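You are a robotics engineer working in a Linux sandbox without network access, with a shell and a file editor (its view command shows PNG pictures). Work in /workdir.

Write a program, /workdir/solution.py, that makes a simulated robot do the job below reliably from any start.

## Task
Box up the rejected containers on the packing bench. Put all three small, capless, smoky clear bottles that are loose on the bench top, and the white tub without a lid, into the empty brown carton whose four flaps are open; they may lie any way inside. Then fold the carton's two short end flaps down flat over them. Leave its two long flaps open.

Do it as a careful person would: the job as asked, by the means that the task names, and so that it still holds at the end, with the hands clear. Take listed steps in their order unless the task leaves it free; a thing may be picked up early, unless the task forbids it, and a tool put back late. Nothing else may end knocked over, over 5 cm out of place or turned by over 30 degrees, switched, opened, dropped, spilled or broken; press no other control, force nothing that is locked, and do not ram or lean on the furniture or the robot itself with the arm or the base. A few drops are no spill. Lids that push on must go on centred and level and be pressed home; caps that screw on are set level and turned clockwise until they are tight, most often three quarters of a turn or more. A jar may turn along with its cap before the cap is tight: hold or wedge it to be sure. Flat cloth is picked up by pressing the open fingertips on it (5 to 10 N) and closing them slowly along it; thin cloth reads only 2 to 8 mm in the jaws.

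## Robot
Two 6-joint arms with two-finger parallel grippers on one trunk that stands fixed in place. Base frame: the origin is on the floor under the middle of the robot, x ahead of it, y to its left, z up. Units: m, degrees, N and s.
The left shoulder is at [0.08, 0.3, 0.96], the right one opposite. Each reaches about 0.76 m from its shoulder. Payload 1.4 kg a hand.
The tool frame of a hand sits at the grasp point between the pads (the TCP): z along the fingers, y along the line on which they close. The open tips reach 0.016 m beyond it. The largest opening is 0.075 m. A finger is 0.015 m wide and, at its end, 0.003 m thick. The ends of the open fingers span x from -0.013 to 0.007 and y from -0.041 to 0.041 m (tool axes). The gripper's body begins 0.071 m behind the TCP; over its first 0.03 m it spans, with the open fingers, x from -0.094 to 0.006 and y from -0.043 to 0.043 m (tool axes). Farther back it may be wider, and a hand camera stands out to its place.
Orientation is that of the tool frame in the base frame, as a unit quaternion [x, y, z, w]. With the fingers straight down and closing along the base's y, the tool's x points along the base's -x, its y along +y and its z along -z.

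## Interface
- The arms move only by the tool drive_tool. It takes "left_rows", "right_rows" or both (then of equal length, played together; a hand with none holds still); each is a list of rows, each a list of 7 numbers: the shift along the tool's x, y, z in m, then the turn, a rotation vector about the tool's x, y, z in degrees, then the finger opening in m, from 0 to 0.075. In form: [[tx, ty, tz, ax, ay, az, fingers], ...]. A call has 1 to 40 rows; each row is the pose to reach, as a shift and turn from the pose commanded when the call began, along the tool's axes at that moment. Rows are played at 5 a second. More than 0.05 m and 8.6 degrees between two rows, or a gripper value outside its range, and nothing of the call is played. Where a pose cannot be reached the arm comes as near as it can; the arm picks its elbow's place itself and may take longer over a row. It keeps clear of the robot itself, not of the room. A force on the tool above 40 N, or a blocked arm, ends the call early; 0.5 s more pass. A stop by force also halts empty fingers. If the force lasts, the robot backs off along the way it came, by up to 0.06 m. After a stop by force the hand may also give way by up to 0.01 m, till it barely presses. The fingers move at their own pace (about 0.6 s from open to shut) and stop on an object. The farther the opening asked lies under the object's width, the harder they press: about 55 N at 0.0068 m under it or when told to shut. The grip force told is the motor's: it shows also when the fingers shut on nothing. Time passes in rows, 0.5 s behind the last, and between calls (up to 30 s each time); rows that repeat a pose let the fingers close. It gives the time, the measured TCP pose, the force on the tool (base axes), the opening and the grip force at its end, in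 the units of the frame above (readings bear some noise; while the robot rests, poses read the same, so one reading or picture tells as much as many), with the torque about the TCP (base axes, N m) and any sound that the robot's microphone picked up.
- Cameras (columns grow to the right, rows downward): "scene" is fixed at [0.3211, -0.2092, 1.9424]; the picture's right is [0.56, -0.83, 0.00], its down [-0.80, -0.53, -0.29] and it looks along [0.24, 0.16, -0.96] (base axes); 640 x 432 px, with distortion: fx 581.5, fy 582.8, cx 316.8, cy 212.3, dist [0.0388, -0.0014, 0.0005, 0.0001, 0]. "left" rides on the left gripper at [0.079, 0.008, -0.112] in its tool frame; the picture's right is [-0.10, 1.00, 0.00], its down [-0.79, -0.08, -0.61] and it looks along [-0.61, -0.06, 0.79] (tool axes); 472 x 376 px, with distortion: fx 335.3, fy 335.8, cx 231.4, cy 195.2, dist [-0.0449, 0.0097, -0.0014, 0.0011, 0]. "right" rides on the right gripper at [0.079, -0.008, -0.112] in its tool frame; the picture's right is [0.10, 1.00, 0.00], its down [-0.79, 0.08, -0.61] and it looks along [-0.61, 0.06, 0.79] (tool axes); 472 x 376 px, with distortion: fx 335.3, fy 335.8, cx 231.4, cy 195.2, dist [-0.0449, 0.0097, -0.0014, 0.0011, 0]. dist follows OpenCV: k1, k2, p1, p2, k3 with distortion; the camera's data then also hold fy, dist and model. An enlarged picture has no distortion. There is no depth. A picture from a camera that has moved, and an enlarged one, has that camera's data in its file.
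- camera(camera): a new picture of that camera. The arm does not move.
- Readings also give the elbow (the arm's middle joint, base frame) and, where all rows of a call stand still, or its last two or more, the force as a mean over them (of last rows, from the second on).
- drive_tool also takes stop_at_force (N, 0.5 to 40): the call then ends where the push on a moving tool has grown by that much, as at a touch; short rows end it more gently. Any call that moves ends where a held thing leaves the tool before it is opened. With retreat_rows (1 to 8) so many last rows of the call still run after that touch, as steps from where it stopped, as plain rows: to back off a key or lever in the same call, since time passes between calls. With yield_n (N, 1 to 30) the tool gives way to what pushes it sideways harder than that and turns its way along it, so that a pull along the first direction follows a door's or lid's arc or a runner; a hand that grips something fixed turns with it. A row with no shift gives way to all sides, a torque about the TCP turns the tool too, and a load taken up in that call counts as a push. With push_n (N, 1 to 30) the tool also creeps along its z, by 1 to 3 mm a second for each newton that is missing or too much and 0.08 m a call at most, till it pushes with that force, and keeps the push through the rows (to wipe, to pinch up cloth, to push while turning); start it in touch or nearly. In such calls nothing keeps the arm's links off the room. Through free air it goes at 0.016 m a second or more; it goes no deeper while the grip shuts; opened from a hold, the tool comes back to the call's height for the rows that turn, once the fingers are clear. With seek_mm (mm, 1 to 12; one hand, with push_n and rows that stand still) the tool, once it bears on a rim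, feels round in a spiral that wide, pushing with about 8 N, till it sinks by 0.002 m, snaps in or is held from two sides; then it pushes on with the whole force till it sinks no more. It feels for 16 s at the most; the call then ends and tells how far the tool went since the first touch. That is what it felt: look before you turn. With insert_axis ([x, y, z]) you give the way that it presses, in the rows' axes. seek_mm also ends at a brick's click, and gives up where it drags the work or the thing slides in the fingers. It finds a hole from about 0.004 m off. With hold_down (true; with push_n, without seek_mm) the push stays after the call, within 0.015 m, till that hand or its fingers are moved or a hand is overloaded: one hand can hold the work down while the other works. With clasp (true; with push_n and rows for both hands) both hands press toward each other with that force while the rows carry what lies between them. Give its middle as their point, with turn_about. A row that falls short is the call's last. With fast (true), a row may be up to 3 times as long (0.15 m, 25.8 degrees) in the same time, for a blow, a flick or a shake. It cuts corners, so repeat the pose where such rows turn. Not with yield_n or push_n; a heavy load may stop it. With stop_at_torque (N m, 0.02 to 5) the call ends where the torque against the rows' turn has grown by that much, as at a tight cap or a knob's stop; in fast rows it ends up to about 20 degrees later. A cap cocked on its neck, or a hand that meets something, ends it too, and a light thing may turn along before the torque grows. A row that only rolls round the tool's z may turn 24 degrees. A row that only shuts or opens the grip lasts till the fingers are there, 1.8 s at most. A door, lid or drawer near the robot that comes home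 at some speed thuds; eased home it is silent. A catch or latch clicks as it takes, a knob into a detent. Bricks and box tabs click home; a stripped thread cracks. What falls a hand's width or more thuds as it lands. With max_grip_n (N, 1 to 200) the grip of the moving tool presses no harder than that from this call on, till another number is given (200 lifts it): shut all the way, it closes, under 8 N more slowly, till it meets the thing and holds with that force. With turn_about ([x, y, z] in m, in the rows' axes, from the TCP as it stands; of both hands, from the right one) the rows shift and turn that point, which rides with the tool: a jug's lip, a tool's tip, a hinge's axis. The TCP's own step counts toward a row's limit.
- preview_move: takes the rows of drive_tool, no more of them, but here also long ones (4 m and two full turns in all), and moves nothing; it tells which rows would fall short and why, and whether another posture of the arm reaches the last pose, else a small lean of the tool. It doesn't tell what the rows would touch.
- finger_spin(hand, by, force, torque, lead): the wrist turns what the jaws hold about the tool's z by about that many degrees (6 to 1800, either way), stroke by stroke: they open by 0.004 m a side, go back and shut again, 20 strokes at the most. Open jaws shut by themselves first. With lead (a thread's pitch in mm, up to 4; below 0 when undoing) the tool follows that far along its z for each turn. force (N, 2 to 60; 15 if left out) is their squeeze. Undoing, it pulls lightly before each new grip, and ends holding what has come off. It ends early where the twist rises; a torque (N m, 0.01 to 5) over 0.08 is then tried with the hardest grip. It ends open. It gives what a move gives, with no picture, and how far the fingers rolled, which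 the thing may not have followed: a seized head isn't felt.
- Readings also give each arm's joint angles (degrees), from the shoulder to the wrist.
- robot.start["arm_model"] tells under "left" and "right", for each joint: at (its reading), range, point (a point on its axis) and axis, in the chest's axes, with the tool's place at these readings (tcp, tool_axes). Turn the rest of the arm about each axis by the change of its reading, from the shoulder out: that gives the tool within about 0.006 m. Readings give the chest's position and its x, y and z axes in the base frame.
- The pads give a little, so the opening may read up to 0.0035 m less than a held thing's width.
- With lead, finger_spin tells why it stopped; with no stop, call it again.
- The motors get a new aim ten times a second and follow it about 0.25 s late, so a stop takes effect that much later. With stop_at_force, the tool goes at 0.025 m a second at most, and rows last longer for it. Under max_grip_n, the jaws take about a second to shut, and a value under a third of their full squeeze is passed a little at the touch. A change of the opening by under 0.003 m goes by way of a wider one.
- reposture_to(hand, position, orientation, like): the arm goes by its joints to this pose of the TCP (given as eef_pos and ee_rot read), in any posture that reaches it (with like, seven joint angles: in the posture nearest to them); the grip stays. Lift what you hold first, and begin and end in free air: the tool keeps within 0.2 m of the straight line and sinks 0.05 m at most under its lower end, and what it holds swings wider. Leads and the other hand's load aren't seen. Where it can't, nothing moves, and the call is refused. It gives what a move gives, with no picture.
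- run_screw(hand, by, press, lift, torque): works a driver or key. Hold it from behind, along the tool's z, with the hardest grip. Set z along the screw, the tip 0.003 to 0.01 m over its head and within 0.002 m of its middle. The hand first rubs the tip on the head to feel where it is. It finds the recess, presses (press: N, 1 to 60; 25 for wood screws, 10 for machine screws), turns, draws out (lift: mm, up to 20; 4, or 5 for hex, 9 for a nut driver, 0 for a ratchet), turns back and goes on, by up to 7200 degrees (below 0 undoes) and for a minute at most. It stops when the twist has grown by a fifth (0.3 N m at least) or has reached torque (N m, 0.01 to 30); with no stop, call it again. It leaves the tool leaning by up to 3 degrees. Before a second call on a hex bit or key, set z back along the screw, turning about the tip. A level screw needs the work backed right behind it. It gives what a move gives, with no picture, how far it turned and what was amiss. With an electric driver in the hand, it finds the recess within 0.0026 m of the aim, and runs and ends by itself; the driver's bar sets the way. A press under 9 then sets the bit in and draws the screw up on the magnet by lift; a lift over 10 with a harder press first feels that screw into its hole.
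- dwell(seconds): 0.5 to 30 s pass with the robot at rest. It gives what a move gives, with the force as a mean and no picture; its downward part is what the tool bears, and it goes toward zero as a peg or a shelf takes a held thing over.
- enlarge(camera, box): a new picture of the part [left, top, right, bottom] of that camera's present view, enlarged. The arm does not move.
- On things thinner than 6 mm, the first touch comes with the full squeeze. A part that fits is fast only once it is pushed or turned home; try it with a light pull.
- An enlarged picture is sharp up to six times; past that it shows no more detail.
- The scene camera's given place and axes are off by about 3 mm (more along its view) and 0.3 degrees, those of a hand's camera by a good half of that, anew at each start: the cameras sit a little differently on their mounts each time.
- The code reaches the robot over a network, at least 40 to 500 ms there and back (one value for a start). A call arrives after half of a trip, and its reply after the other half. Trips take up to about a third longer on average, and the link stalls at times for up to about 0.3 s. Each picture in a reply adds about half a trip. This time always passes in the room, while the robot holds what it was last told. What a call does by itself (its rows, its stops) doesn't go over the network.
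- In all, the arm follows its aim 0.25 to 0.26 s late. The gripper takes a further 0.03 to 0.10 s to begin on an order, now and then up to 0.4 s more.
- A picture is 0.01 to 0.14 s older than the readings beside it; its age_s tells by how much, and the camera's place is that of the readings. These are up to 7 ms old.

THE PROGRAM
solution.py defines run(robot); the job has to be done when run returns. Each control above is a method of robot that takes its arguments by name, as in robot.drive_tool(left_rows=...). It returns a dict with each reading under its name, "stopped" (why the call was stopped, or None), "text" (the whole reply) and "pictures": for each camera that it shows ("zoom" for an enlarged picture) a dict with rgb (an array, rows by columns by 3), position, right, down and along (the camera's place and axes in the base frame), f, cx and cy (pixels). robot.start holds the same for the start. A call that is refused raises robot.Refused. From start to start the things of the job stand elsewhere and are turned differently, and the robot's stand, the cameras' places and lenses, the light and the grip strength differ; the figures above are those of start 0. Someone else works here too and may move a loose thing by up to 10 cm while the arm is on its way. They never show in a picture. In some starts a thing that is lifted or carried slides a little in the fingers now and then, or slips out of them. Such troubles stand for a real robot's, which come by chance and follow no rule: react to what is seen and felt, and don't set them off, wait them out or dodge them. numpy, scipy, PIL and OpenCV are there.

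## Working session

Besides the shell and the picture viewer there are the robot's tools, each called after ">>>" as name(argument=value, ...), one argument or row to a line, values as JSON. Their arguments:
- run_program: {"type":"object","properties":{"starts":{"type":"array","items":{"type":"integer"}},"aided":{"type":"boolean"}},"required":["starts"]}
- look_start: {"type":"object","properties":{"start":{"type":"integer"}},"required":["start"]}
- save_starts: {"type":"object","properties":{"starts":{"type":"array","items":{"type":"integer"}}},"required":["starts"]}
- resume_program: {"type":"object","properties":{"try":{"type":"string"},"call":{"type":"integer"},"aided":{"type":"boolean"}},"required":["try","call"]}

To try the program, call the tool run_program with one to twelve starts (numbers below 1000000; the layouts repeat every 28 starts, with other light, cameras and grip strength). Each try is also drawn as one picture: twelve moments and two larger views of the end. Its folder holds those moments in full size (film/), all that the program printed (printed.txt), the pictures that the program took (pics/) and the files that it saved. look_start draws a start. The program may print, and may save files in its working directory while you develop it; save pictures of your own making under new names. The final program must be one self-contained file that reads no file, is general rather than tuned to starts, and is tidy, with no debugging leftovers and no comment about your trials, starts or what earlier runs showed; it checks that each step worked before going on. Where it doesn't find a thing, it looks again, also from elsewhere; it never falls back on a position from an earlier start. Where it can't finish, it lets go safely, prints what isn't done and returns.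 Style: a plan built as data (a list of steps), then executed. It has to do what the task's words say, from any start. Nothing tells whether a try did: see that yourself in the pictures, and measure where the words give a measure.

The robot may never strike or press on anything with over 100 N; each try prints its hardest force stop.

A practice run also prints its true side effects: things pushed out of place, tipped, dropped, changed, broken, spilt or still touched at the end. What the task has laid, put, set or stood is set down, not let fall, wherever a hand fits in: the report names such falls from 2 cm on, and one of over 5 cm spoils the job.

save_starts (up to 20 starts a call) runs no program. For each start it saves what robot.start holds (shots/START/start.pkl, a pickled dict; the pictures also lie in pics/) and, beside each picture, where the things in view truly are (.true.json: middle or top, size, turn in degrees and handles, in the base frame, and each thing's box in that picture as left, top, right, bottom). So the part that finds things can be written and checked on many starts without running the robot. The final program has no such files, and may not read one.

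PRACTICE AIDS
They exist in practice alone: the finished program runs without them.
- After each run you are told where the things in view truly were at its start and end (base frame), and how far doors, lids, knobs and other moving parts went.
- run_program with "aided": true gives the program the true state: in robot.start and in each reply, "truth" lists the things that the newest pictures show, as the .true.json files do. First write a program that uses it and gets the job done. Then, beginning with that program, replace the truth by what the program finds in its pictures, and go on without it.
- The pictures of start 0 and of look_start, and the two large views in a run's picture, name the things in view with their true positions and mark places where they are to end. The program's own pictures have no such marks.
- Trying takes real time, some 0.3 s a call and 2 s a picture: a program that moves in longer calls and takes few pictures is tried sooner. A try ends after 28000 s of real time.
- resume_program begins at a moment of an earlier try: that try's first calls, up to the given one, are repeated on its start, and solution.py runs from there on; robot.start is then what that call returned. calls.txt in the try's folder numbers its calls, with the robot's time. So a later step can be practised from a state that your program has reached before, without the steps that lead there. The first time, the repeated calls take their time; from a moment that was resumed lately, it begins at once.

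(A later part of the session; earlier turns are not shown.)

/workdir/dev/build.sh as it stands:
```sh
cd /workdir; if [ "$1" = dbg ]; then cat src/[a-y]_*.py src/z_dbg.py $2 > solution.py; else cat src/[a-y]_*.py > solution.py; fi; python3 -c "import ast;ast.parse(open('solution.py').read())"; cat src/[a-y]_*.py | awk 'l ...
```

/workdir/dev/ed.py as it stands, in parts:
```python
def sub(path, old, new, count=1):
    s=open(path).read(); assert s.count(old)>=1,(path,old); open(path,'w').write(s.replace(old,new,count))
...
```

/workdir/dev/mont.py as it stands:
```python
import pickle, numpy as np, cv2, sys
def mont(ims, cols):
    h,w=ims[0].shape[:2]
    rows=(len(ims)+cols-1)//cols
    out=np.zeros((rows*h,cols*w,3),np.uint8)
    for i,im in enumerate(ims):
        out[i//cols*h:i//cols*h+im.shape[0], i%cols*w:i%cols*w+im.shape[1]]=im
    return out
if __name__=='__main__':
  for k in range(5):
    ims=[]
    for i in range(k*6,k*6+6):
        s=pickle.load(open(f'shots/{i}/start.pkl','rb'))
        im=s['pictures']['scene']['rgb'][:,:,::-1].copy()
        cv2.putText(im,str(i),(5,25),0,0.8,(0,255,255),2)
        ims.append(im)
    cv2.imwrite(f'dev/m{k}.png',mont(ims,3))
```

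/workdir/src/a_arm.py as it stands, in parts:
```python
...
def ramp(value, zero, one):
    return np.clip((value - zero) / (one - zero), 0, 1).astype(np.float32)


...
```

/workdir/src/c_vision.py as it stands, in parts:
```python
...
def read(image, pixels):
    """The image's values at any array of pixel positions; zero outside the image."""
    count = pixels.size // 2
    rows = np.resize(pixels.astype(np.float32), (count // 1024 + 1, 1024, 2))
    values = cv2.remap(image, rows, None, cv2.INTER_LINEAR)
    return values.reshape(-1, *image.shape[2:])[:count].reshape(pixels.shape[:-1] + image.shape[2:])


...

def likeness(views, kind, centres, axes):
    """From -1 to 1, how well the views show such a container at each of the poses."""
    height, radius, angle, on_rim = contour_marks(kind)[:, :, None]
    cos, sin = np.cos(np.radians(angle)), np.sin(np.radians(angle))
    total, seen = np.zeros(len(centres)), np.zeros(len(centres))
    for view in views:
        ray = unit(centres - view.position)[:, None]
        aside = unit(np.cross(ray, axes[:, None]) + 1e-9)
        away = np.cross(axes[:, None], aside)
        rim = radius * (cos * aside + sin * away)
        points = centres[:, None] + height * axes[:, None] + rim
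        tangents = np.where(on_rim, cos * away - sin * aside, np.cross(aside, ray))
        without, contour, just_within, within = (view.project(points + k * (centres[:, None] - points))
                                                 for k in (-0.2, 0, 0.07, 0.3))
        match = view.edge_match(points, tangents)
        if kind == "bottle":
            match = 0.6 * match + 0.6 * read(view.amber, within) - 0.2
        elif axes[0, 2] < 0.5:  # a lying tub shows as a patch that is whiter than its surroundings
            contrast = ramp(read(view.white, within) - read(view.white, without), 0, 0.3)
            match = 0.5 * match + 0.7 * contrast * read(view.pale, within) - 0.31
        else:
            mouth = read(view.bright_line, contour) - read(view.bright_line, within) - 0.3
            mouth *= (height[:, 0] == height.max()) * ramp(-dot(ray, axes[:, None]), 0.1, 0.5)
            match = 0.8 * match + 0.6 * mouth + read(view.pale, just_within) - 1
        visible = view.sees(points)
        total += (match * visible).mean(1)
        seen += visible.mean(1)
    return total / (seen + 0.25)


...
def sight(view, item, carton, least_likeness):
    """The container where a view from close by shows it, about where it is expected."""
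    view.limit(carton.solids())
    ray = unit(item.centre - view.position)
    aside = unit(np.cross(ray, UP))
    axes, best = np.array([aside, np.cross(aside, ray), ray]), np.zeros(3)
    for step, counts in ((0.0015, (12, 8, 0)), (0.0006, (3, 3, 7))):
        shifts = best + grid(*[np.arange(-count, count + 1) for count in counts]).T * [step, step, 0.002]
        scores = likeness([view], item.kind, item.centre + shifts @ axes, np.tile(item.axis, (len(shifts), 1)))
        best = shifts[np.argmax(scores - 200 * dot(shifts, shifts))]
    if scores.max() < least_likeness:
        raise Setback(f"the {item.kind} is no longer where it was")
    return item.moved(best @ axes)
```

```bash
cd /workdir && cat src/d_plan.py src/e_robot.py
```

```text
# ---------------------------------------------------------------- planning

BENCH = slab(0.43, BENCH_Z)
ITEM_TOP, EQUIPMENT_X, EQUIPMENT_TOP = BENCH_Z + 0.105, 0.76, 0.935
EQUIPMENT = slab(0.88, 1.3)
APPROACH, LIFT, GOOD_GAP, RELEASE_GAP = 0.07, 0.03, 0.022, 0.018
GRAZE = 0.005  # how much less room is kept round things that are packed, since they may be nudged
Grasp = namedtuple("Grasp", "score arm item p rot opening")


def resample(path, count):
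    length = np.r_[0, np.cumsum(np.linalg.norm(np.diff(path, axis=0) * JOINT_LEVER, axis=1) + 1e-9)]
    return np.stack([np.interp(np.linspace(0, length[-1], count), length, joint) for joint in path.T], -1)


def relax(arm, path, hand, solids):
    """Shorten an evenly sampled joint path while pushing it away from the solids."""
    spacing = np.linalg.norm((path[1] - path[0]) * JOINT_LEVER)

    def penalty(gap):
        return 2e-3 * np.exp(-gap / 0.006) + 0.03 * np.logaddexp(0, -gap / 0.002)

    def cost(flat):
        q = np.vstack([path[0], flat.reshape(-1, 6) / JOINT_LEVER, path[-1]])
        step = np.diff(q * JOINT_LEVER, axis=0)
        centres, radii, joints = arm.spheres(q[1:-1], hand)
        tension = step * (dot(step, step)[:, None] / spacing ** 2) ** 2
        total, push = (tension * step).sum() / 3, np.zeros_like(centres)
        for solid in solids:
            near = np.nonzero(solid.distance(centres) - radii < 0.06)
            values = penalty(solid.distance(centres[near] + 1e-6 * np.eye(4, 3)[:, None]) - radii[near[1]])
            total += values[3].sum()
            push[near] += (values[:3] - values[3]).T / 1e-6
        origins, axes = arm.chain(q[1:-1])[2:]
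        moved = (joints > np.arange(6)[:, None]).astype(float)
        torque = moved @ np.cross(centres, push) - np.cross(origins, moved @ push)
        return 100 * total, 100 * (2 * (tension[:-1] - tension[1:]) + dot(torque, axes) / JOINT_LEVER).ravel()

    low = JOINT_LOW.copy()
    low[2] = min(path[0, 2], path[-1, 2], np.radians(25))
    bounds = list(zip(low * JOINT_LEVER, JOINT_HIGH * JOINT_LEVER)) * (len(path) - 2)
    best = minimize(cost, (path[1:-1] * JOINT_LEVER).ravel(), jac=True, method="L-BFGS-B", bounds=bounds,
                    options={"maxiter": 150, "ftol": 1e-5})
    return np.vstack([path[0], best.x.reshape(-1, 6) / JOINT_LEVER, path[-1]])


def plan_path(arm, start, goal, hand, solids):
    """A joint path clear of the solids that also stays above loose things, as far as its ends allow."""
    ends = np.array([start, goal])
    end_gap = arm.clearance(ends, hand, solids).min()
    wanted = min(0.03, end_gap - 0.003)
    solids = solids + [slab(0.46, min(ITEM_TOP, arm.lowest(ends, hand).min()) - max(end_gap, 0.01))]
    best = np.linspace(start, goal, 200)
    best_gap = arm.clearance(best, hand, solids).min()
    for height in (1.05, 1.12, 0.95):
        if best_gap > wanted:
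            break
        lifted = ends[:, None] - np.radians(np.arange(0, 50, 2))[:, None] * np.eye(6)[1]
        over = lifted[[0, 1], np.argmax(np.minimum(arm.lowest(lifted, hand), height), 1)]
        path = resample(relax(arm, resample(np.vstack([start, over, goal]), 50), hand, solids), 200)
        gap = arm.clearance(path, hand, solids).min()
        if gap > best_gap:
            best, best_gap = path, gap
    if best_gap < min(0, end_gap) - 0.003:
        raise Setback(f"the {arm.side} arm has no clear way")
    return best


def viewpoint(arm, eye, target, solids):
    """A tool pose that has the hand's camera near eye and shows target just under the fingertips."""
    changes = np.random.default_rng(0).normal(size=(8000, 5)) * np.linspace(0, 0.15, 8000)[:, None]
    eyes, dip, roll = eye + changes[:, :3], np.clip(40 * changes[:, 3], -6, 6), 150 * changes[:, 4]
    ray = unit(target - eyes)
    rot = tool_axes(bearing(ray), np.degrees(np.arccos(-ray[:, 2])), roll) @ turn("y", 26 - dip)
    p = eyes - rot @ CAMERA_PLACE
    usable = arm.gaps(p, rot, arm.hand(0), solids + [slab(0.46, ITEM_TOP)]) > 0.045
    if not usable.any():
        raise Setback(f"the {arm.side} hand has no place to look from")
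    best = np.argmin(np.where(usable, np.linalg.norm(changes, axis=1), 1))
    return p[best], rot[best]


def held_width(item):
    return 2 * (item.shape.mouth_radius if item.upright else item.shape.radius)


def comfort(gap):
    """What a clearance is worth: zero when it is ample, and falling ever faster as it runs out."""
    return np.minimum(gap - GOOD_GAP, 0) + 2 * np.minimum(gap - 0.01, 0) + 10 * np.minimum(gap - 0.003, 0)


def best_grasp(arm, item, solids, failed):
    """The roomiest way to take an upright thing by its top, or a lying one round its middle, unlike failed ways."""
    opening = min(WIDE_OPEN, held_width(item) + 0.024)
    if item.upright:
        heading, pitch, short = grid(np.arange(-90, 91, 5), np.arange(42, 79, 4), [0, 0.005, 0.01])
        rot = tool_axes(heading, pitch)
        p = item.centre + (item.shape.length / 2 - 0.007) * UP - short[:, None] * turn("z", heading)[:, :, 0]
        sideways = np.abs(heading - bearing(item.centre - arm.base))
        cost = 5e-5 * sideways + 1e-4 * np.abs(pitch - 58) + 4e-4 * np.maximum(np.abs(pitch - 58) - 8, 0) + short
    else:
        rot = tool_axes(*grid(np.arange(-90, 91, 10), np.arange(10, 61, 5), np.arange(-90, 91, 10)))
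        p = np.tile(item.centre + 0.004 * UP, (len(rot), 1))
        skew, slant = np.abs(rot[:, :, 1] @ item.axis), np.abs(rot[:, 2, 1])
        cost = 0.02 * (skew + slant) + np.maximum(skew - 0.55, 0) + np.maximum(slant - 0.45, 0)
    cost += sum(0.01 * ramp(np.linalg.norm(rot - grasp.rot, axis=(1, 2)), 0.5, 0) for grasp in failed)
    hand = arm.hand(opening)
    shifts = [LIFT * UP] + [-back * rot[:, :, 2] for back in (0, APPROACH / 2, APPROACH)]
    gaps = np.min([arm.gaps(p + shift, rot, hand, solids) for shift in shifts], 0)
    gaps[arm.clearance(arm.joints(p, rot), hand, [BENCH]) < 0.003] = -1
    scores = comfort(gaps) - cost
    best = np.argmax(scores)
    return Grasp(scores[best], arm, item, p[best], rot[best], opening)


class Placings:
    """Tool poses that set a load down in the carton, the best one for each of many spots, and their scores."""

    def __init__(self, arm, load, carton, packed):
        self.arm, self.load, self.carton, self.packed = arm, load, carton, packed
        self.body = np.r_[arm.hand(min(held_width(load) + RELEASE_GAP, WIDE_OPEN)), load.spheres()]
        # The tub is taller than the hinges, so it goes where the folded flaps leave a gap.
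        along = np.linspace(-0.015, 0.015, 5) if load.kind == "tub" else np.linspace(-0.105, 0.105, 15)
        spots = grid(np.linspace(-0.06, 0.06, 9), along).T
        neighbours = np.argsort(np.linalg.norm(spots - spots[:, None], axis=-1))[:, [0, 0, 0, 0, 0, 1, 2, 3, 4]]
        random = np.random.default_rng(0)
        low, high = np.array([[-100, 30, -25, 0], [0, 75, 25, 0.035]])
        options = low + (high - low) * random.random((len(spots), 24, 4))
        for spread in np.geomspace(0.15, 0.015, 10):
            scores = self.rate(np.repeat(spots, options.shape[1], 0), options.reshape(-1, 4))[0]
            best = options[np.arange(len(spots)), scores.reshape(len(spots), -1).argmax(1)]
            scatter = spread * (high - low) * random.normal(size=(*neighbours.shape, 4))
            options = np.hstack([best[:, None], np.clip(best[neighbours] + scatter, low, high)])
        self.scores, self.p, self.rot = self.rate(spots, best)

    def rate(self, spots, options):
        arm, load, spheres, (heading, pitch, roll, drop) = self.arm, self.load, self.load.spheres(), options.T
        rot = tool_axes(heading * arm.sign, pitch, roll * arm.sign)
        below = (spheres[:, 3] - rot[:, 2] @ (spheres[:, :3] - load.centre).T).max(1)
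        p = self.carton.world(np.c_[spots, FLOOR_Z + below + drop]) - rot @ load.centre
        gaps = np.min([arm.gaps(p + lift * UP, rot, self.body, self.carton.solids()) for lift in (0, LIFT)], 0)
        tilt = np.degrees(np.arccos(np.clip((rot @ load.axis)[:, 2], -1, 1)))
        cost = 0.03 * np.linalg.norm(spots, axis=1) + 0.6 * drop + np.maximum(drop - 0.012, 0)
        cost += load.upright * (1.5e-4 * tilt + 1e-3 * np.maximum(tilt - 15, 0))
        return comfort(gaps) - cost + self.comfort_beside(self.packed, p, rot).sum(0), p, rot

    def comfort_beside(self, items, p, rot):
        """How well the hand and its load clear each item at each pose; it matters less, as items may be nudged."""
        centres = p[:, None] + self.body[:, :3] @ np.swapaxes(rot, 1, 2)
        gaps = [(item.solid(-GRAZE).distance(centres) - self.body[:, 3]).min(1) for item in items]
        return 0.25 * comfort(np.reshape(gaps, (len(items), len(p))))

    def comfort_with(self, other):
        """The same for another load at each of its spots."""
        return self.comfort_beside([other.load.moved(*pose) for pose in zip(other.p, other.rot)], self.p, self.rot)


def best_place(placings):
    """The tool pose for the first load, such that all the loads find room in the carton, in any order."""
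    chosen, totals = np.zeros((1, 0), int), np.zeros(1)
    for later in placings:
        totals = totals[:, None] + later.scores
        for earlier, spots in zip(placings, chosen.T):
            totals += np.minimum(later.comfort_with(earlier), earlier.comfort_with(later).T)[spots]
        rows, spots = np.unravel_index(np.argsort(-totals, axis=None)[:3000], totals.shape)
        chosen, totals = np.c_[chosen[rows], spots], totals[rows, spots]
    first = placings[0]
    return first.p[chosen[0, 0]], first.rot[chosen[0, 0]]


def folding_path(arm, carton):
    """Joint angles that lead the shut fingertips round a short flap's hinge, from behind it to just below flat."""
    index, sign = list(SIDES).index(arm.side), arm.sign
    angles = np.linspace(max(carton.angles[index], 102) + 12, -8, 32)
    cos, sin = np.cos(np.radians(angles)), np.sin(np.radians(angles))
    u, heading, first, last = grid([-0.04, -0.02, 0, 0.02], np.arange(20, 86, 5), [60, 70, 78], [40, 47, 54, 61])
    tips = carton.world(np.c_[0 * cos, sign * (FLAPS[index].hinge_out - 0.08 * cos + 0.006 * sin),
                              FLAPS[index].hinge_z + 0.08 * sin + 0.006 * cos])
    rot = tool_axes(-sign * heading[:, None], last[:, None] + (first - last)[:, None] * np.clip(angles / 100, 0, 1))
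    p = tips + u[:, None, None] * carton.axes[:, 0] - 0.016 * rot[..., 2]
    hand = arm.hand(0)
    behind_tips, gaps = hand[hand[:, 2] < -0.02], GOOD_GAP + 0.01
    for k in (0, 6, 12, 18, 24, 29, 31):
        solids = carton.solids()[:4] + carton.flaps()[2:] + [carton.flap(index, max(angles[k], 0))]
        gaps = np.minimum(gaps, arm.gaps(p[:, k], rot[:, k], behind_tips, solids))
    best = np.argmax(gaps - 0.1 * np.abs(u))
    if gaps[best] < 0:
        raise Setback(f"the {arm.side} hand has no room to fold its flap")
    return arm.joints(p[best], rot[best])


# ---------------------------------------------------------------- the robot

JOINT_PLAY = np.radians([0.18, 0.7, 0.52, 0.3, 0.32, 0.24])
LOAD_SAG = np.radians([0, 0.2, 0.1, 0, 0, 0])
# How far off these may be: the joint readings, the arm's base, and the turn and place of the camera on its mount.
ERROR_SPREAD = np.r_[np.radians([0.6, 0.6, 0.6, 1.8, 1.8, 1.8]), 0.007, 0.005, 0.003, [0.004] * 3, [0.002] * 3]
MAX_ROWS, GRIP_FORCE, BRISK, GENTLE, MOST_LAG = 40, 15, 0.022, 0.01, 0.03


class Hand:
    """One side of the robot: what it was last told and last read, and the errors of its arm and camera."""

    def __init__(self, side, start):
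        self.side, self.nominal, self.arm = side, Arm(side), Arm(side)
        self.errors, self.opening = np.zeros(len(ERROR_SPREAD)), WIDE_OPEN
        self.q = self.posture = self.width = self.load = None
        self.note(start)
        self.aim = self.q
        (p, rot), (position, axes) = self.nominal.pose(self.q), camera_pose(start["pictures"][side])
        self.mount = (position - p) @ rot, rot.T @ axes

    def note(self, reply):
        rot = Rotation.from_quat(reply[self.side + "_ee_rot"]).as_matrix()
        self.q = self.nominal.joints(np.array(reply[self.side + "_eef_pos"]), rot)
        self.posture, self.width = list(reply[self.side + "_joint angles"]), reply[self.side + "_opening"]

    def correct(self, errors):
        self.errors, self.arm = errors, Arm(self.side, errors[:9])

    def pose(self):
        return self.arm.pose(self.q)

    def camera(self, q, errors):
        p, rot = Arm(self.side, errors[:9]).pose(q)
        twist = Rotation.from_rotvec(errors[9:12]).as_matrix()
        return p + rot @ (self.mount[0] + errors[12:]), rot @ twist @ self.mount[1]

    def body(self):
        """The spheres of the hand and of what it holds."""
        if self.load is None:
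            return self.arm.hand(self.opening)
        return np.r_[self.arm.hand(self.width), self.load.spheres()]

    def distance_from(self, q):
        here, there = self.arm.spheres(np.array([self.q, q]), self.body())[0]
        return np.linalg.norm(here - there, axis=1)[:-8].max()

    def commands(self, path, step):
        """Joint commands, one for each row, that run ahead of the path by the joints' play and ease in and out."""
        path = resample(np.vstack([self.q, path]), 300) - LOAD_SAG * (self.load is not None)
        drag, leading = np.clip((self.aim - path[0]) / JOINT_PLAY, -1, 1), [self.aim]
        for before, q in zip(path, path[1:]):
            drag = np.clip(drag + (q - before) / np.radians(0.1), -1, 1)
            leading.append(q + drag * JOINT_PLAY)
        p, rot = self.nominal.pose(np.array(leading))
        turns = Rotation.from_matrix(np.swapaxes(rot[:-1], 1, 2) @ rot[1:]).magnitude()
        shifts, bends = np.linalg.norm(np.diff(p, axis=0), axis=1), np.abs(np.diff(leading, axis=0)[:, 2])
        effort = np.r_[0, np.cumsum(np.max([shifts, 0.2 * turns, 0.25 * bends], 0) + 1e-9)]
        rows = np.arange(1, int(effort[-1] / step) + 4)
        speed = np.minimum(np.minimum(rows, rows[::-1]), 3)
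        marks = effort[-1] * np.cumsum(speed) / speed.sum()
        return np.stack([np.interp(marks, effort, joint) for joint in np.transpose(leading)], -1)

    def rows(self, commands):
        (p, rot), (start_p, start_rot) = self.nominal.pose(commands), self.nominal.pose(self.aim)
        turns = Rotation.from_matrix(start_rot.T @ rot).as_rotvec(degrees=True)
        return np.c_[(p - start_p) @ start_rot, turns, np.full(len(p), self.opening)].tolist()


class Rig:
    """Moves the hands and takes pictures."""

    def __init__(self, robot):
        self.robot = robot
        self.hands = {side: Hand(side, robot.start) for side in SIDES}
        self.bench = dict.fromkeys(["scene", *SIDES], BENCH_COLOUR)
        picture = robot.start["pictures"]["scene"]
        self.overview = View(picture, *camera_pose(picture))

    def note(self, reply):
        for hand in self.hands.values():
            hand.note(reply)

    def anchor(self, hand):
        """Tell the arm to stay where it is, so that its commanded pose is known."""
        hand.aim, (p, rot) = hand.q, hand.nominal.pose(hand.q)
        self.note(self.robot.reposture_to(hand=hand.side, position=p.tolist(), like=hand.posture,
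                                          orientation=Rotation.from_matrix(rot).as_quat().tolist()))

    def play(self, commands):
        """Play rows of joint commands in one call; returns whether the hands have kept up with them."""
        def lag():
            return max(hand.distance_from(q[-1]) for hand, q in commands.items())

        reply = self.robot.drive_tool(max_grip_n=GRIP_FORCE,
                                      **{hand.side + "_rows": hand.rows(q) for hand, q in commands.items()})
        self.note(reply)
        if lag() > MOST_LAG / 2:
            self.note(self.robot.dwell(seconds=1))
        kept_up = lag() < MOST_LAG
        for hand, q in commands.items():
            hand.aim = q[-1]
            if reply["stopped"] or "out of reach" in reply["text"] or not kept_up:
                self.anchor(hand)
        if reply["stopped"]:
            raise Setback(f"a move ended early: {reply['stopped']}")
        return kept_up

    def drive(self, paths, step):
        """Move along joint paths in as many calls as it takes; returns whether the hands have got to their ends."""
        commands = {hand: hand.commands(path, step) for hand, path in paths.items()}
        count = max(map(len, commands.values()))
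        return all(self.play({hand: q.take(rows, 0, mode="clip") for hand, q in commands.items()})
                   for rows in np.split(np.arange(count), range(MAX_ROWS, count, MAX_ROWS)))

    def follow(self, paths, step=BRISK):
        """Move the hands along joint paths; if something holds one of them back, they return the way they came."""
        paths = {hand: resample(np.vstack([hand.q, path]), 300) for hand, path in paths.items()}
        if not self.drive(paths, step):
            reached = {hand: np.linalg.norm((path - hand.q) * JOINT_LEVER, axis=1).argmin()
                       for hand, path in paths.items()}
            self.drive({hand: path[reached[hand]::-1] for hand, path in paths.items()}, step)
            raise Setback("something held the arm back")

    def slide(self, hand, rot, *points):
        """Move the TCP gently along straight lines through the points."""
        corners = [hand.pose()[0], *points]
        line = np.vstack([np.linspace(a, b, 6)[1:] for a, b in zip(corners, corners[1:])])
        self.follow({hand: np.clip(hand.arm.joints(line, rot, JOINT_LOW[2]), JOINT_LOW, JOINT_HIGH)}, GENTLE)

    def trim(self, hand, height):
        """Make up with the shoulder for the few millimetres by which friction has kept the TCP from a height."""
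        for _ in range(2):
            p = hand.pose()[0]
            if 0.004 < abs(height - p[2]) < 0.02:
                shoulder = (p[2] - height) / np.linalg.norm(p - hand.arm.base) * np.eye(6)[1]
                self.play({hand: hand.aim + shoulder * [[0.5], [1]]})

    def set_fingers(self, hand, opening):
        hand.opening = opening
        self.play({hand: hand.aim[None]})

    def classified(self, camera, view, carton):
        bench = view.bench_colour(carton)
        if bench is not None:
            self.bench[camera] = bench
        view.classify(self.bench[camera])
        return view

    def hand_view(self, hand, carton):
        picture = self.robot.camera(camera=hand.side)["pictures"][hand.side]
        view, (p, rot) = View(picture, *hand.camera(hand.q, hand.errors)), hand.pose()
        for sign in (-1, 1):
            finger = np.array([(x, sign * (hand.width / 2 + y), z) for z, back, thick in FINGER
                               for x in (0.006, back) for y in (0, thick)])
            view.clear[view.cover(np.c_[p + finger @ rot.T, np.full(len(finger), 0.0015)])] = 0
        view.clear[-75:] = 0  # the gripper's body
        return self.classified(hand.side, view, carton)

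    def scene_view(self, points, carton):
        """The scene camera's view of the points, enlarged, or of all it sees if they lie outside its picture."""
        pixels, size = self.overview.project(points.reshape(-1, 3)), np.array(self.overview.size)
        low, high = np.maximum(pixels.min(0) - 12, 0), np.minimum(pixels.max(0) + 12, size - 1)
        if (high - low).min() < 40:
            low, high = 0 * size, size - 1
        picture = self.robot.enlarge(camera="scene", box=[int(edge) for edge in (*low, *high)])["pictures"]["zoom"]
        view = View(picture, *camera_pose(picture))
        for hand in self.hands.values():
            spheres = np.column_stack(hand.arm.spheres(hand.q, hand.body())[:2]) + [0, 0, 0, 0.008]
            for link in (spheres[:-8], spheres[-8:]):
                view.clear[view.cover(link)] = 0
        return self.classified("scene", view, carton)
```

```bash
cd /workdir && cat src/z_dbg.py dev/inj_tilt.py dev/ed.py dev/common.py; ls runs | tail -20
```

```text
# ================================================================ practice logging
import pickle, time, traceback
np.set_printoptions(precision=1, suppress=True, linewidth=220)
LOG, NOTES, TRUTH, CLOCK = [], [], {}, [0]
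def say(*a): NOTES.append('%6.1f ' % CLOCK[0] + ' '.join(map(str, a)))
def hp(R):
    z = R[:, 2]; return '%d/%d' % (round(float(bearing(z))), round(np.degrees(np.arccos(-z[2]))))
def truth_items():
    return [t for t in TRUTH.get('last', []) if 'bottle' in t['name'] or 'tub' in t['name']]
def versus(item):
    c = [t for t in truth_items() if item.kind in t['name']]
    s = '%s%s%s' % (item.kind[0], '' if item.upright else '~', (item.centre[:2] * 1e3).round().astype(int).tolist())
    if not c: return s
    t = min(c, key=lambda t: np.linalg.norm(item.centre - t['centre']))
    return s + 'e%s' % ((item.centre - t['centre']) * 1e3).round().astype(int).tolist() + (' tilt%d' % t['tilt'] if t['tilt'] > 3 else '')
class Spy:
    def __init__(self, robot): self.robot, self.start, self.Refused = robot, robot.start, robot.Refused
    def __getattr__(self, name):
        def call(**kw):
            try: r = getattr(self.robot, name)(**kw)
            except self.Refused as e: say('REFUSED', name, e); raise
            CLOCK[0] = r.get('t', CLOCK[0])
            if name == 'drive_tool':
                f = max(np.linalg.norm(r[s + '_contact_force']) for s in SIDES)
                if f > 17: say('  force %.0f' % f, [r[s + '_joint angles'][3] for s in SIDES])
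            if name == 'dwell': TRUTH['dwells'] = TRUTH.get('dwells', 0) + 1
            if r.get('truth') and r.get('pictures'): TRUTH['last'] = r['truth']
            extra = [l for l in r['text'].split('\n') if any(w in l for w in ('reach', 'sound', 'short', 'heard')) and 'flap' not in l]
            if r.get('stopped') or (extra and not (TRUTH['step'].startswith('fold') and 'thud' in extra[0])): say('STOP', name, r.get('stopped'), extra)
            return r
        return call
def wrap(cls, name, after):
    inner = getattr(cls, name)
    def outer(self, *a, **k):
        out = inner(self, *a, **k); after(self, out, *a, **k); return out
    setattr(cls, name, outer)
def wrapf(name, after):
    inner = globals()[name]
    def outer(*a, **k):
        t = time.process_time(); out = inner(*a, **k); after(out, *a, **k)
        if time.process_time() - t > 4: say('SLOW', name, round(time.process_time() - t, 1))
        return out
    globals()[name] = outer
_View = View.__init__
def _init(self, picture, position, axes): _View(self, picture, position, axes); self.picture = picture
View.__init__ = _init
def keep(self, view, what, carton):
    pic = dict(view.picture); pic['rgb'] = cv2.imencode('.png', np.asarray(pic['rgb']))[1]
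    LOG.append(dict(t=CLOCK[0], cam=what.side if isinstance(what, Hand) else 'scene', step=TRUTH.get('step'), pic=pic, position=view.position, axes=view.axes,
                    clear=np.packbits(view.clear), bench=self.bench[what.side if isinstance(what, Hand) else 'scene'], truth=TRUTH.get('last'), carton=JOB[0].carton and JOB[0].carton.state,
                    q=what.q if isinstance(what, Hand) else None, width=what.width if isinstance(what, Hand) else None))
wrap(Rig, 'hand_view', keep); wrap(Rig, 'scene_view', keep)
def followed(self, out, paths, step=None):
    for hand, path in paths.items():
        e = (hand.pose()[0] - hand.arm.pose(path[-1])[0]) * 1e3
        TRUTH.setdefault('track', []).append((hand.side, hand.q, path[-1], hand.aim, hand.load is not None))
        if np.linalg.norm(e) > 9 and (np.linalg.norm(e) > 17 or step != GENTLE / 3): say('  track', hand.side, e, np.degrees(hand.q - path[-1]))
wrap(Rig, 'follow', followed)
wrap(Rig, 'set_fingers', lambda self, out, hand, opening: say('  fingers', round(opening, 3), hand.width))
wrap(Job, 'calibrate', lambda self, out, hand: say('calib', np.degrees(hand.errors[:6]), hand.errors[6:9] * 1e3, np.degrees(hand.errors[9:12]), hand.errors[12:] * 1e3, self.carton.angles))
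def surveyed(self, out):
    c = [t for t in TRUTH.get('last', []) if t['name'] == 'bench carton']
    say('survey', 'carton', self.carton.origin[:2] * 1e3, round(self.carton.yaw, 1), 'e', c and (self.carton.origin - c[0]['centre'])[:2] * 1e3, 'loose', *map(versus, self.loose), 'packed', *map(versus, self.packed))
wrap(Job, 'survey', surveyed)
wrap(Job, 'grasps', lambda self, out: say('grasp', out[0].arm.side, versus(out[0].item), hp(out[0].rot), 'score %.0f' % (out[0].score * 1e3)))
wrapf('flap_angle', lambda out, *a: say('  flap angle', out))
wrap(Rig, 'trim', lambda self, out, hand, z: abs(hand.pose()[0][2] - z) > 0.005 and say('  trimmed %.0f' % ((hand.pose()[0][2] - z) * 1e3)))
wrap(Job, 'release', lambda self, out, hand: say('  released at', self.carton.local(out.centre) * 1e3, 'tilt %.0f' % np.degrees(np.arccos(out.axis[2])), hp(hand.pose()[1])))
wrap(Job, 'follow_carton', lambda self, out: out[1] and say('  carton now', self.carton.state * [1e3, 1e3, 1, 1, 1, 1, 1]))
wrapf('fit_carton', lambda out, views, *a: (len(views) > 1 or out[1][0] < 0.62) and say('  support', (out[1] * 100).round()))
wrapf('sight', lambda out, view, item, carton, least: say('  sight', (out.centre - item.centre) * 1e3, '%.2f' % likeness([view], out.kind, out.centre[None], out.axis[None])[0]))
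wrapf('best_item', lambda out, views, kind, carton, places, lying: TRUTH.setdefault('scores', []).append('%s%s%.2f' % (kind[0], '~' * lying, out[1])))
wrapf('find_items', lambda out, *a: say('  scores', *TRUTH.pop('scores', [])))
def planned(path, arm, start, goal, hand, solids):
    g = arm.clearance(path, hand, solids).min()
    if g < 0.006: say('  path gap %.0f' % (g * 1e3))
wrapf('plan_path', planned)
def held_note(self, hand, tag):
    if 'truth' in self.robot.start and hand.load is not None and hand.width > 0.02:
        view = self.hand_view(hand, JOB[0].carton); p, rot = hand.pose(); item = hand.load.moved(p, rot); c = [t for t in truth_items() if item.kind in t['name']]
        if c:
            t = min(c, key=lambda t: np.linalg.norm(item.centre - t['centre'])); level = turn('z', bearing(rot[:, 2]))
            say('  held', tag, hand.side[0], item.kind[0], hp(rot), 'true-believed fwd/left/up', (t['centre'] - item.centre) @ level * 1e3, 'tilt %.0f true %.0f' % (np.degrees(np.arccos(min(1, item.axis[2]))), t['tilt']), 'width', hand.width)
_release = Job.release
def release(self, hand):
    return _release(self, hand)
Job.release = release
_carry_out, _Job, _print, JOB = carry_out, Job.__init__, print, []
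def _job(self, robot): _Job(self, robot); JOB.append(self)
Job.__init__ = _job
def carry_out(job, step, refused):
    TRUTH['step'] = step.name
    return _carry_out(job, step, refused)
def print(*a): say('PRINT', *a); _print(*a)
_run = run
def run(robot):
    spy = Spy(robot)
    if len(robot.start.get('pictures') or {}) < 3:
        spy.start = dict(robot.start, pictures={c: robot.camera(camera=c)['pictures'][c] for c in ('scene', 'left', 'right')})
    try: _run(spy)
    except Exception: say(traceback.format_exc()); _print(traceback.format_exc()[-600:])
    finally:
        say('dwells', TRUTH.get('dwells'), 'flaps', [(t['name'][13:], t['now']) for t in TRUTH.get('last', []) if 'bench carton ' in t['name'] and 'now' in t])
        open('notes.txt', 'w').write('\n'.join(NOTES) + '\n'); pickle.dump(dict(first=JOB and JOB[0].rig.overview.picture, log=LOG, track=TRUTH.get('track')), open('log.pkl', 'wb'))


# practice only: let the tub and one bottle go tilted over the bench, to exercise the recovery
_place = Job.place
def place(self, hand, waiting):
    key = 'injected' + hand.load.kind
    if TRUTH.get(key): return _place(self, hand, waiting)
    TRUTH[key] = True
    rng = np.random.default_rng(int(abs(self.rig.overview.position[0]) * 1e6) + len(key))
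    p, rot = hand.pose(); s = hand.arm.sign
    for _ in range(500):
        q = self.carton.world([rng.uniform(-0.03, 0.07), s * rng.uniform(0.22, 0.32), rng.uniform(0.93, 0.97)])
        r = tool_axes(rng.uniform(-40, 40), 58, rng.choice([-40, 40]))
        if hand.arm.gaps(q[None], r[None], hand.body(), self.obstacles() + [BENCH])[0] > 0.012: break
    else: return _place(self, hand, waiting)
    self.travel(hand, q, r)
    say('INJECT at', hand.load.moved(*hand.pose()).centre * 1e3)
    self.rig.set_fingers(hand, 0.075); self.rig.set_fingers(hand, 0.0)
    self.check_grip(hand)
Job.place = place
def sub(path, old, new, count=1):
    s=open(path).read(); assert s.count(old)>=1,(path,old); open(path,'w').write(s.replace(old,new,count))
def between(path,a,b,new):
    s=open(path).read(); i=s.index(a); j=s.index(b,i) if b else len(s); open(path,'w').write(s[:i]+new+s[j:])
A,B,V,P,R,J,Z=['src/%s.py'%n for n in 'a_arm b_things c_vision d_plan e_robot f_job z_dbg'.split()]
import sys,pickle,glob,time,json,os; sys.path.insert(0,'dev')
for f in sorted(glob.glob('src/[a-y]_*.py')): exec(compile(open(f).read(),f,'exec'))
from mont import mont
np.set_printoptions(precision=2,suppress=True,linewidth=200)
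def is_item(t): return 'bottle' in t['name'] or 'tub' in t['name']
def kind_of(t): return 'bottle' if 'bottle' in t['name'] else 'tub'
def load_layout(i):
    th={}
    for c in ['scene','left','right']:
        for t in json.load(open(f'shots/{i}/pics/000_{c}.true.json'))['things']: th[(t['name'],tuple(t['centre']))]=t
    return list(th.values())
def from_truth(th):
    c=[t for t in th if t['name']=='bench carton'][0]; fl=(103,100,109,106) if c['yaw']<0 else (100,103,106,109)
    return Carton([*c['centre'][:2],c['yaw']%180-90,*fl]),[Item(kind_of(t),t['centre']) for t in th if is_item(t)]
def draw_item(im,v,it,col=(0,255,0),k=1):
    h,r,a,_=contour_marks(it.kind)[:,:,None]; aside=unit(np.cross(unit(it.centre-v.position),it.axis)); away=np.cross(it.axis,aside)
    for u in v.project(it.centre+h*it.axis+r*(np.cos(np.radians(a))*aside+np.sin(np.radians(a))*away)): cv2.circle(im,tuple((((u+.5)*k-.5)*16).round().astype(int)),14,col,-1,cv2.LINE_AA,4)
def load_run(run): return pickle.load(open(run+'/log.pkl','rb'))['log']
def remake(e):
    pic=dict(e['pic']); pic['rgb']=cv2.imdecode(pic['rgb'],1); v=View(pic,e['position'],e['axes'])
    v.clear=np.unpackbits(e['clear'])[:v.clear.size].reshape(v.clear.shape); v.classify(e['bench']); return v
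def image(v):
    im=(np.exp(np.dstack([v.colour[...,2]-v.colour[...,1],v.colour[...,2],v.colour[...,2]+v.colour[...,0]]))-6).clip(0,255).astype(np.uint8).copy(); im[v.clear==0]//=2; return im
def true_items(e):
    return [Item(kind_of(t),t['centre']) for t in e['truth'] or [] if is_item(t) and t['tilt']<5]
def first_of(run,bench):
    pic=json.load(open(run+'/pics/000_scene.json')); pic['rgb']=cv2.imread(run+'/pics/000_scene.png')[...,::-1]
    v=View(pic,*camera_pose(pic)); v.classify(bench); return v
020_start123
020_start129
020_start139
021_start112
021_start114
021_start116
021_start118
021_start122
022_start116
023_start116
024_start113
024_start121
024_start124
024_start125
024_start126
025_start113
025_start121
025_start124
025_start125
025_start126
```

```bash
cd /workdir && python3 - <<'E'
exec(open('dev/ed.py').read())
sub(V,'def likeness(views, kind, centres, axes):','def likeness(views, kind, centres, axes, close_up=False):')
sub(V,'''        elif axes[0, 2] < 0.5:  # a lying tub shows as a patch that is whiter than its surroundings
            contrast = ramp(read(view.white, within) - read(view.white, without), 0, 0.3)
            match = 0.5 * match + 0.7 * contrast * read(view.pale, within) - 0.31
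''','''        elif axes[0, 2] < 0.5:  # from afar, a lying tub shows as a patch that is whiter than its surroundings
            contrast = ramp(read(view.white, within) - read(view.white, without), 0, 0.3)
            match = 0.8 * match if close_up else 0.5 * match + 0.7 * contrast * read(view.pale, within) - 0.31
''')
sub(V,'''    axes, best = np.array([aside, np.cross(aside, ray), ray]), np.zeros(3)
''','''    axes, best = np.array([aside, np.cross(aside, ray), ray]), np.zeros(3)
    # Of a lying tub, it is the nearer end that shows a whole rim.
    axis = -item.axis if item.kind == "tub" and not item.upright and item.axis @ ray > 0 else item.axis
''')
sub(V,'''        scores = likeness([view], item.kind, item.centre + shifts @ axes, np.tile(item.axis, (len(shifts), 1)))
''','''        scores = likeness([view], item.kind, item.centre + shifts @ axes, np.tile(axis, (len(shifts), 1)), True)
''')
sub(Z,"likeness([view], out.kind, out.centre[None], out.axis[None])[0]","max(likeness([view], out.kind, out.centre[None], s * out.axis[None], True)[0] for s in ((1,) if out.upright else (1, -1)))")
E
sh dev/build.sh dbg dev/inj_tilt.py
```

```text
1245
```

>>> run_program(
  starts=[113,126],
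  aided=true,
)

```text
start 113: the program ran to its end; ended at 384 s after 156 calls; force stops 0; side effects: none; picture: runs/026_start113/film.png
truly, at the start (base frame, m): retained sample bottle middle [0.673, -0.311, 0.862], turned -89.0 degrees; bench carton middle [0.558, 0.034, 0.871], turned 90.0 degrees; retained sample bottle middle [0.595, 0.298, 0.862], turned -33.0 degrees; cracked bottle middle [0.705, -0.43, 0.862], turned 113.0 degrees; small tub middle [0.671, 0.391, 0.869], turned 38.0 degrees; bench carton first short flap middle [0.557, 0.196, 0.968], turned to 100.0 degrees (shut 0.0, open 115.0); bench carton second short flap middle [0.559, -0.13, 0.968], turned to 103.0 degrees (shut 0.0, open 115.0); bench carton first long flap middle [0.441, 0.033, 0.973], turned to 106.0 degrees (shut 0.0, open 115.0); tool drawer middle [0.624, -0.45, 0.695], slid to 0.0 (shut 0.0, open 0.36); bench carton second long flap middle [0.678, 0.035, 0.972], turned to 109.0 degrees (shut 0.0, open 115.0); packed carton first long flap middle [0.817, 0.418, 0.928], turned to 3.7 degrees (shut 0.0, open 115.0)
truly, at the end (base frame, m): retained sample bottle middle [0.516, 0.054, 0.868], turned -18.0 degrees; bench carton middle [0.559, 0.034, 0.871], turned 90.0 degrees; retained sample bottle middle [0.546, -0.027, 0.848], turned 11.0 degrees; cracked bottle middle [0.581, 0.115, 0.868], turned -169.0 degrees; small tub middle [0.599, 0.039, 0.856], turned -150.0 degrees; bench carton first short flap middle [0.558, 0.138, 0.92], turned to -0.0 degrees (shut 0.0, open 115.0); bench carton second short flap middle [0.559, -0.07, 0.92], turned to -0.0 degrees (shut 0.0, open 115.0); bench carton first long flap middle [0.441, 0.033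, 0.973], turned to 106.1 degrees (shut 0.0, open 115.0)
truly, parts that move: bench carton first short flap turns from 0 (shut) to 115 (open) degrees: 100 at the start, -0 to 100 on the way, -0 at the end; bench carton second short flap turns from 0 (shut) to 115 (open) degrees: 103 at the start, -0 to 103 on the way, -0 at the end; bench carton first long flap turns from 0 (shut) to 115 (open) degrees: 106 at the start, 106 to 106.1 on the way, 106.1 at the end; tool drawer slides from 0 (shut) to 360 (open) mm: 0 at the start, 0 to 0 on the way, 0 at the end; bench carton second long flap turns from 0 (shut) to 115 (open) degrees: 109 at the start, 109 to 109.2 on the way, 109.2 at the end; packed carton first long flap turns from 0 (shut) to 115 (open) degrees: 3.7 at the start, 3.7 to 3.7 on the way, 3.7 at the end; packed carton second short flap turns from 0 (shut) to 115 (open) degrees: -0 at the start, -0 to -0 on the way, -0 at the end; packed carton first short flap turns from 0 (shut) to 115 (open) degrees: -0 at the start, -0 to -0 on the way, -0 at the end
pack container 1 of 4: the bottle is not in the left hand
pack container 3 of 4: the tub is not in the left hand
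pack container 3 of 4: the tub is no longer where it was
The containers are in the carton and its short flaps are down.

start 126: the program ran to its end; ended at 428 s after 162 calls; force stops 0; side effects: none; picture: runs/026_start126/film.png
truly, at the start (base frame, m): retained sample bottle middle [0.64, -0.433, 0.862], turned -100.0 degrees; bench carton middle [0.587, -0.025, 0.871], turned 86.0 degrees; retained sample bottle middle [0.547, 0.187, 0.862], turned 114.0 degrees; cracked bottle middle [0.541, -0.321, 0.862], turned 46.0 degrees; small tub middle [0.564, 0.428, 0.869], turned -163.0 degrees; bench carton first short flap middle [0.597, 0.136, 0.968], turned to 100.0 degrees (shut 0.0, open 115.0); bench carton second short flap middle [0.576, -0.189, 0.968], turned to 103.0 degrees (shut 0.0, open 115.0); bench carton first long flap middle [0.47, -0.017, 0.973], turned to 106.0 degrees (shut 0.0, open 115.0); tool drawer middle [0.624, -0.45, 0.695], slid to 0.0 (shut 0.0, open 0.36); packed carton first long flap middle [0.817, 0.418, 0.928], turned to 3.7 degrees (shut 0.0, open 115.0)
truly, at the end (base frame, m): retained sample bottle middle [0.633, 0.037, 0.868], turned -23.0 degrees; bench carton middle [0.588, -0.029, 0.871], turned 86.0 degrees; retained sample bottle middle [0.568, -0.068, 0.868], turned 96.0 degrees; cracked bottle middle [0.563, 0.013, 0.868], turned 139.0 degrees; small tub middle [0.618, 0.182, 0.87], turned 168.0 degrees; bench carton first short flap middle [0.599, 0.133, 0.968], turned to 100.0 degrees (shut 0.0, open 115.0); bench carton second short flap middle [0.576, -0.193, 0.968], turned to 103.1 degrees (shut 0.0, open 115.0); bench carton first long flap middle [0.471, -0.021,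 0.973], turned to 106.1 degrees (shut 0.0, open 115.0)
truly, parts that move: bench carton first short flap turns from 0 (shut) to 115 (open) degrees: 100 at the start, 100 to 100 on the way, 100 at the end; bench carton second short flap turns from 0 (shut) to 115 (open) degrees: 103 at the start, 103 to 103.1 on the way, 103.1 at the end; bench carton first long flap turns from 0 (shut) to 115 (open) degrees: 106 at the start, 106 to 106.1 on the way, 106.1 at the end; tool drawer slides from 0 (shut) to 360 (open) mm: 0 at the start, 0 to 0 on the way, 0 at the end; packed carton first long flap turns from 0 (shut) to 115 (open) degrees: 3.7 at the start, 3.7 to 3.7 on the way, 3.7 at the end; bench carton second long flap turns from 0 (shut) to 115 (open) degrees: 109 at the start, 109 to 109.1 on the way, 109.1 at the end; packed carton second short flap turns from 0 (shut) to 115 (open) degrees: -0 at the start, -0 to -0 on the way, -0 at the end; packed carton second long flap turns from 0 (shut) to 115 (open) degrees: 6.7 at the start, 6.7 to 6.7 on the way, 6.7 at the end
pack container 1 of 4: the tub is not in the left hand
pack container 1 of 4: the bottle is not in the right hand
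pack container 4 of 4: the tub is no longer where it was
pack container 4 of 4: the tub is no longer where it was
pack container 4 of 4: the tub is no longer where it was
pack container 4 of 4: the tub is no longer where it was
pack container 4 of 4: the tub is no longer where it was
pack container 4 of 4: the tub is no longer where it was
Not done: pack container 4 of 4; fold the short flaps
```

```bash
cd /workdir && grep -v "flap angle\|support\|calib" runs/026_start126/notes.txt | cut -c1-230 | tail -60; grep -n "grasp\|sight" runs/026_start113/notes.txt | cut -c1-200; cat dev/look.py
```

```text
 127.7 INJECT at [ 624.7 -345.7  903.6]
 129.1   fingers 0.075 0.0748
 134.6   fingers 0.0 0.0
 134.6 PRINT pack container 1 of 4: the bottle is not in the right hand
 142.5   scores b0.75 b~0.47 b0.67 b~0.46 b0.63 b~0.44 t0.30 t~0.55
 142.5 survey carton [589.  -23.5] -3.7 e [2.  1.5] loose b[543, -320]e[2, 1, 0] b[549, 189]e[3, 2, 0] b[622, -375]e[3, 2, 0] t~[608, 192]e[7, 6, -20] tilt51 packed
 142.5 grasp right b[622, -375]e[3, 2, 0] -10/58 score -0
 151.7   sight [0.8 0.5 2.3] 0.51
 155.2   sight [-2.3 -1.8 -0.1] 0.54
 161.3   fingers 0.0 0.0331
 180.6   track right [4.  1.4 8.3] [-0.1 -0.4  0.1 -1.5  0.2 -0.1]
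 182.0   fingers 0.051 0.0508
 182.0   released at [ 49.8  77.2 877.5] tilt 1 42/57
 192.9   scores b0.74 b~0.46 b0.71 b~0.46 b0.67 b~0.46 t0.30 t~0.55
 192.9 survey carton [589.  -23.5] -3.7 e [2.  1.5] loose b[542, -318]e[1, 3, 0] b[550, 189]e[4, 2, 0] t~[608, 193]e[7, 7, -20] tilt51 packed b[635, 41]e[3, 1, 0]
 192.9 grasp right b[542, -318]e[1, 3, 0] -5/58 score -0
 201.4   sight [ 2.5 -0.1  1.4] 0.61
 204.7   sight [-2.2 -2.  -0.1] 0.63
 210.8   fingers 0.0 0.0333
 230.7   fingers 0.051 0.0513
 230.7   released at [-29.4  44.9 874.3] tilt 3 87/58
 241.5   scores b0.74 b~0.46 b0.71 b~0.46 b0.67 b~0.46 t0.30 t~0.55
 241.5 survey carton [589.  -23.5] -3.7 e [2.  1.5] loose b[550, 189]e[4, 2, 0] t~[607, 192]e[6, 6, -20] tilt51 packed b[561, 18]e[-1, 2, 0] b[634, 42]e[2, 2, 0]
 241.5 grasp left b[550, 189]e[4, 2, 0] -55/66 score -14
 250.9   sight [-0.2 -5.4  1.9] 0.60
 254.2   sight [ 0.  -0.1  0.6] 0.53
 260.5   fingers 0.0 0.0325
 262.8   path gap 2
 279.8   fingers 0.051 0.0505
 279.8   released at [-14.2 -61.  876.3] tilt 8 -73/58
 282.3   track left [ -0.8  -0.3 -11.5] [-0.1  0.7  0.8 -0.7 -0.1  0.1]
 292.4   scores b0.74 b~0.40 b0.74 b~0.41 b0.71 b~0.41 t0.24 t~0.59
 292.4 survey carton [589.  -23.5] -3.7 e [2.  2.5] loose t~[610, 192]e[7, 7, -19] tilt53 packed b[562, 17]e[-1, 2, 0] b[567, -63]e[0, 2, 0] b[635, 40]e[2, 1, 0]
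 292.4 grasp left t~[610, 192]e[7, 7, -19] tilt53 -80/60 score -6
 302.4 PRINT pack container 4 of 4: the tub is no longer where it was
 310.4   scores b0.74 b~0.41 b0.74 b~0.42 b0.71 b~0.41 t0.23 t~0.59
 310.4 survey carton [589.  -23.5] -3.7 e [2.  2.5] loose t~[609, 192]e[6, 7, -19] tilt53 packed b[567, -62]e[0, 3, 0] b[564, 15]e[1, 0, 0] b[635, 41]e[2, 2, 0]
 310.4 grasp left t~[609, 192]e[6, 7, -19] tilt53 -70/60 score -8
 320.0   sight [ -3.  -13.1  -3.8] 0.19
 325.6 PRINT pack container 4 of 4: the tub is no longer where it was
 335.1   scores b0.74 b~0.41 b0.74 b~0.41 b0.72 b~0.40 t0.23 t~0.59
 348.1   scores t0.21 t~0.43
 348.1 survey carton [589.  -23.5] -3.7 e [2.  3.5] loose t~[636, 161]e[28, -24, -19] tilt52 packed b[561, 16]e[-2, 2, 0] b[567, -62]e[0, 4, 0] b[635, 40]e[2, 1, 0]
 348.1 grasp left t~[636, 161]e[28, -24, -19] tilt52 -80/60 score -41
 354.2 PRINT pack container 4 of 4: the tub is no longer where it was
 360.7   scores b0.74 b~0.41 b0.73 b~0.41 b0.71 b~0.41 t0.23 t~0.58
 360.7 survey carton [589.  -23.5] -3.7 e [2.  4.5] loose t~[620, 190]e[6, 8, -19] tilt53 packed b[567, -64]e[0, 3, 0] b[564, 13]e[1, 0, 0] b[636, 38]e[3, 1, 0]
 360.7 grasp left t~[620, 190]e[6, 8, -19] tilt53 -70/55 score -8
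 370.6 PRINT pack container 4 of 4: the tub is no longer where it was
 379.7   scores b0.74 b~0.41 b0.73 b~0.41 b0.72 b~0.41 t0.24 t~0.58
 379.7 survey carton [589.  -23.5] -3.7 e [2.  4.5] loose t~[619, 189]e[5, 7, -19] tilt53 packed b[567, -64]e[0, 3, 0] b[564, 13]e[1, 0, 0] b[636, 38]e[3, 1, 0]
 379.7 grasp left t~[619, 189]e[5, 7, -19] tilt53 -70/60 score -10
 389.9 PRINT pack container 4 of 4: the tub is no longer where it was
 399.0   scores b0.74 b~0.42 b0.73 b~0.42 b0.71 b~0.42 t0.23 t~0.59
 412.2   scores t0.15 t~0.45
 412.2 survey carton [589.  -23.5] -3.7 e [2.  4.5] loose t~[639, 160]e[25, -22, -19] tilt53 packed b[567, -64]e[0, 3, 0] b[562, 15]e[-1, 2, 0] b[636, 38]e[3, 1, 0]
 412.2 grasp left t~[639, 160]e[25, -22, -19] tilt53 -70/60 score -73
 418.1 PRINT pack container 4 of 4: the tub is no longer where it was
 427.3 PRINT Not done: pack container 4 of 4; fold the short flaps
 427.3 dwells 2 flaps [('first short flap', 100.0), ('second short flap', 103.1), ('second long flap', 109.1), ('first long flap', 106.1)]
8:  53.4 grasp left b[593, 294]e[-2, -4, 0] 0/58 score -0
9:  61.5   sight [0.3 0.9 0.9] 0.57
10:  64.6   sight [-1.8  1.9  0.8] 0.57
18:  89.6 grasp right b[674, -314]e[1, -3, 0] 0/58 score -0
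19:  98.0   sight [2.8 0.7 2.2] 0.46
20: 100.7   sight [-1.7  0.8  1.4] 0.56
26: 136.9 grasp right b[705, -435]e[0, -5, 0] -10/58 score -0
27: 145.9   sight [1.3 1.3 3.4] 0.62
28: 148.7   sight [0.2 1.5 0. ] 0.62
34: 189.3 grasp left t[672, 388]e[1, -3, -1] 10/58 score -0
35: 197.6   sight [4.9 1.3 2. ] 0.53
36: 200.3   sight [-2.4  2.1  0. ] 0.57
44: 227.1 grasp left t~[696, 388]e[3, -3, 1] tilt89 20/50 score -2
48: 244.3 grasp left t~[696, 388]e[3, -3, 1] tilt89 10/60 score -5
49: 253.4   sight [-3.4 -0.4  4.7] 0.30
50: 256.2   sight [ 5.3  3.4 -4.9] 0.28
57: 292.0 grasp left b~[568, 243]e[2, -4, 1] tilt90 -80/55 score -8
58: 300.4   sight [-4.3  2.8  3.2] 0.51
59: 303.0   sight [-2.7  1.6  0.3] 0.51
exec(open('dev/common.py').read())
# usage: run t0 t1 [cams]
ims=[]; a=sys.argv[1:]
while a:
  run,t0,t1,cams=a[:4]; a=a[4:]
  for e in load_run(glob.glob('runs/*'+run)[-1]):
    if float(t0)<=e['t']<=float(t1) and e['cam'][0] in cams:
        v=remake(e); im=image(v)
        for it in true_items(e):
            if v.local(it.centre)[2]>0.05: draw_item(im,v,it)
        if e['cam']!='scene': im=im[::-1,::-1].copy()
        k=min(472/im.shape[1],376/im.shape[0]); im=cv2.resize(im,None,fx=k,fy=k,interpolation=cv2.INTER_AREA); pad=np.zeros((376,472,3),np.uint8); pad[:im.shape[0],:im.shape[1]]=im
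        cv2.putText(pad,'%s %s %.0f'%(run,e['cam'],e['t']),(5,20),0,0.6,(0,255,255),1); ims.append(pad)
cv2.imwrite('dev/v.png',mont(ims[:12],min(4,len(ims))))
```

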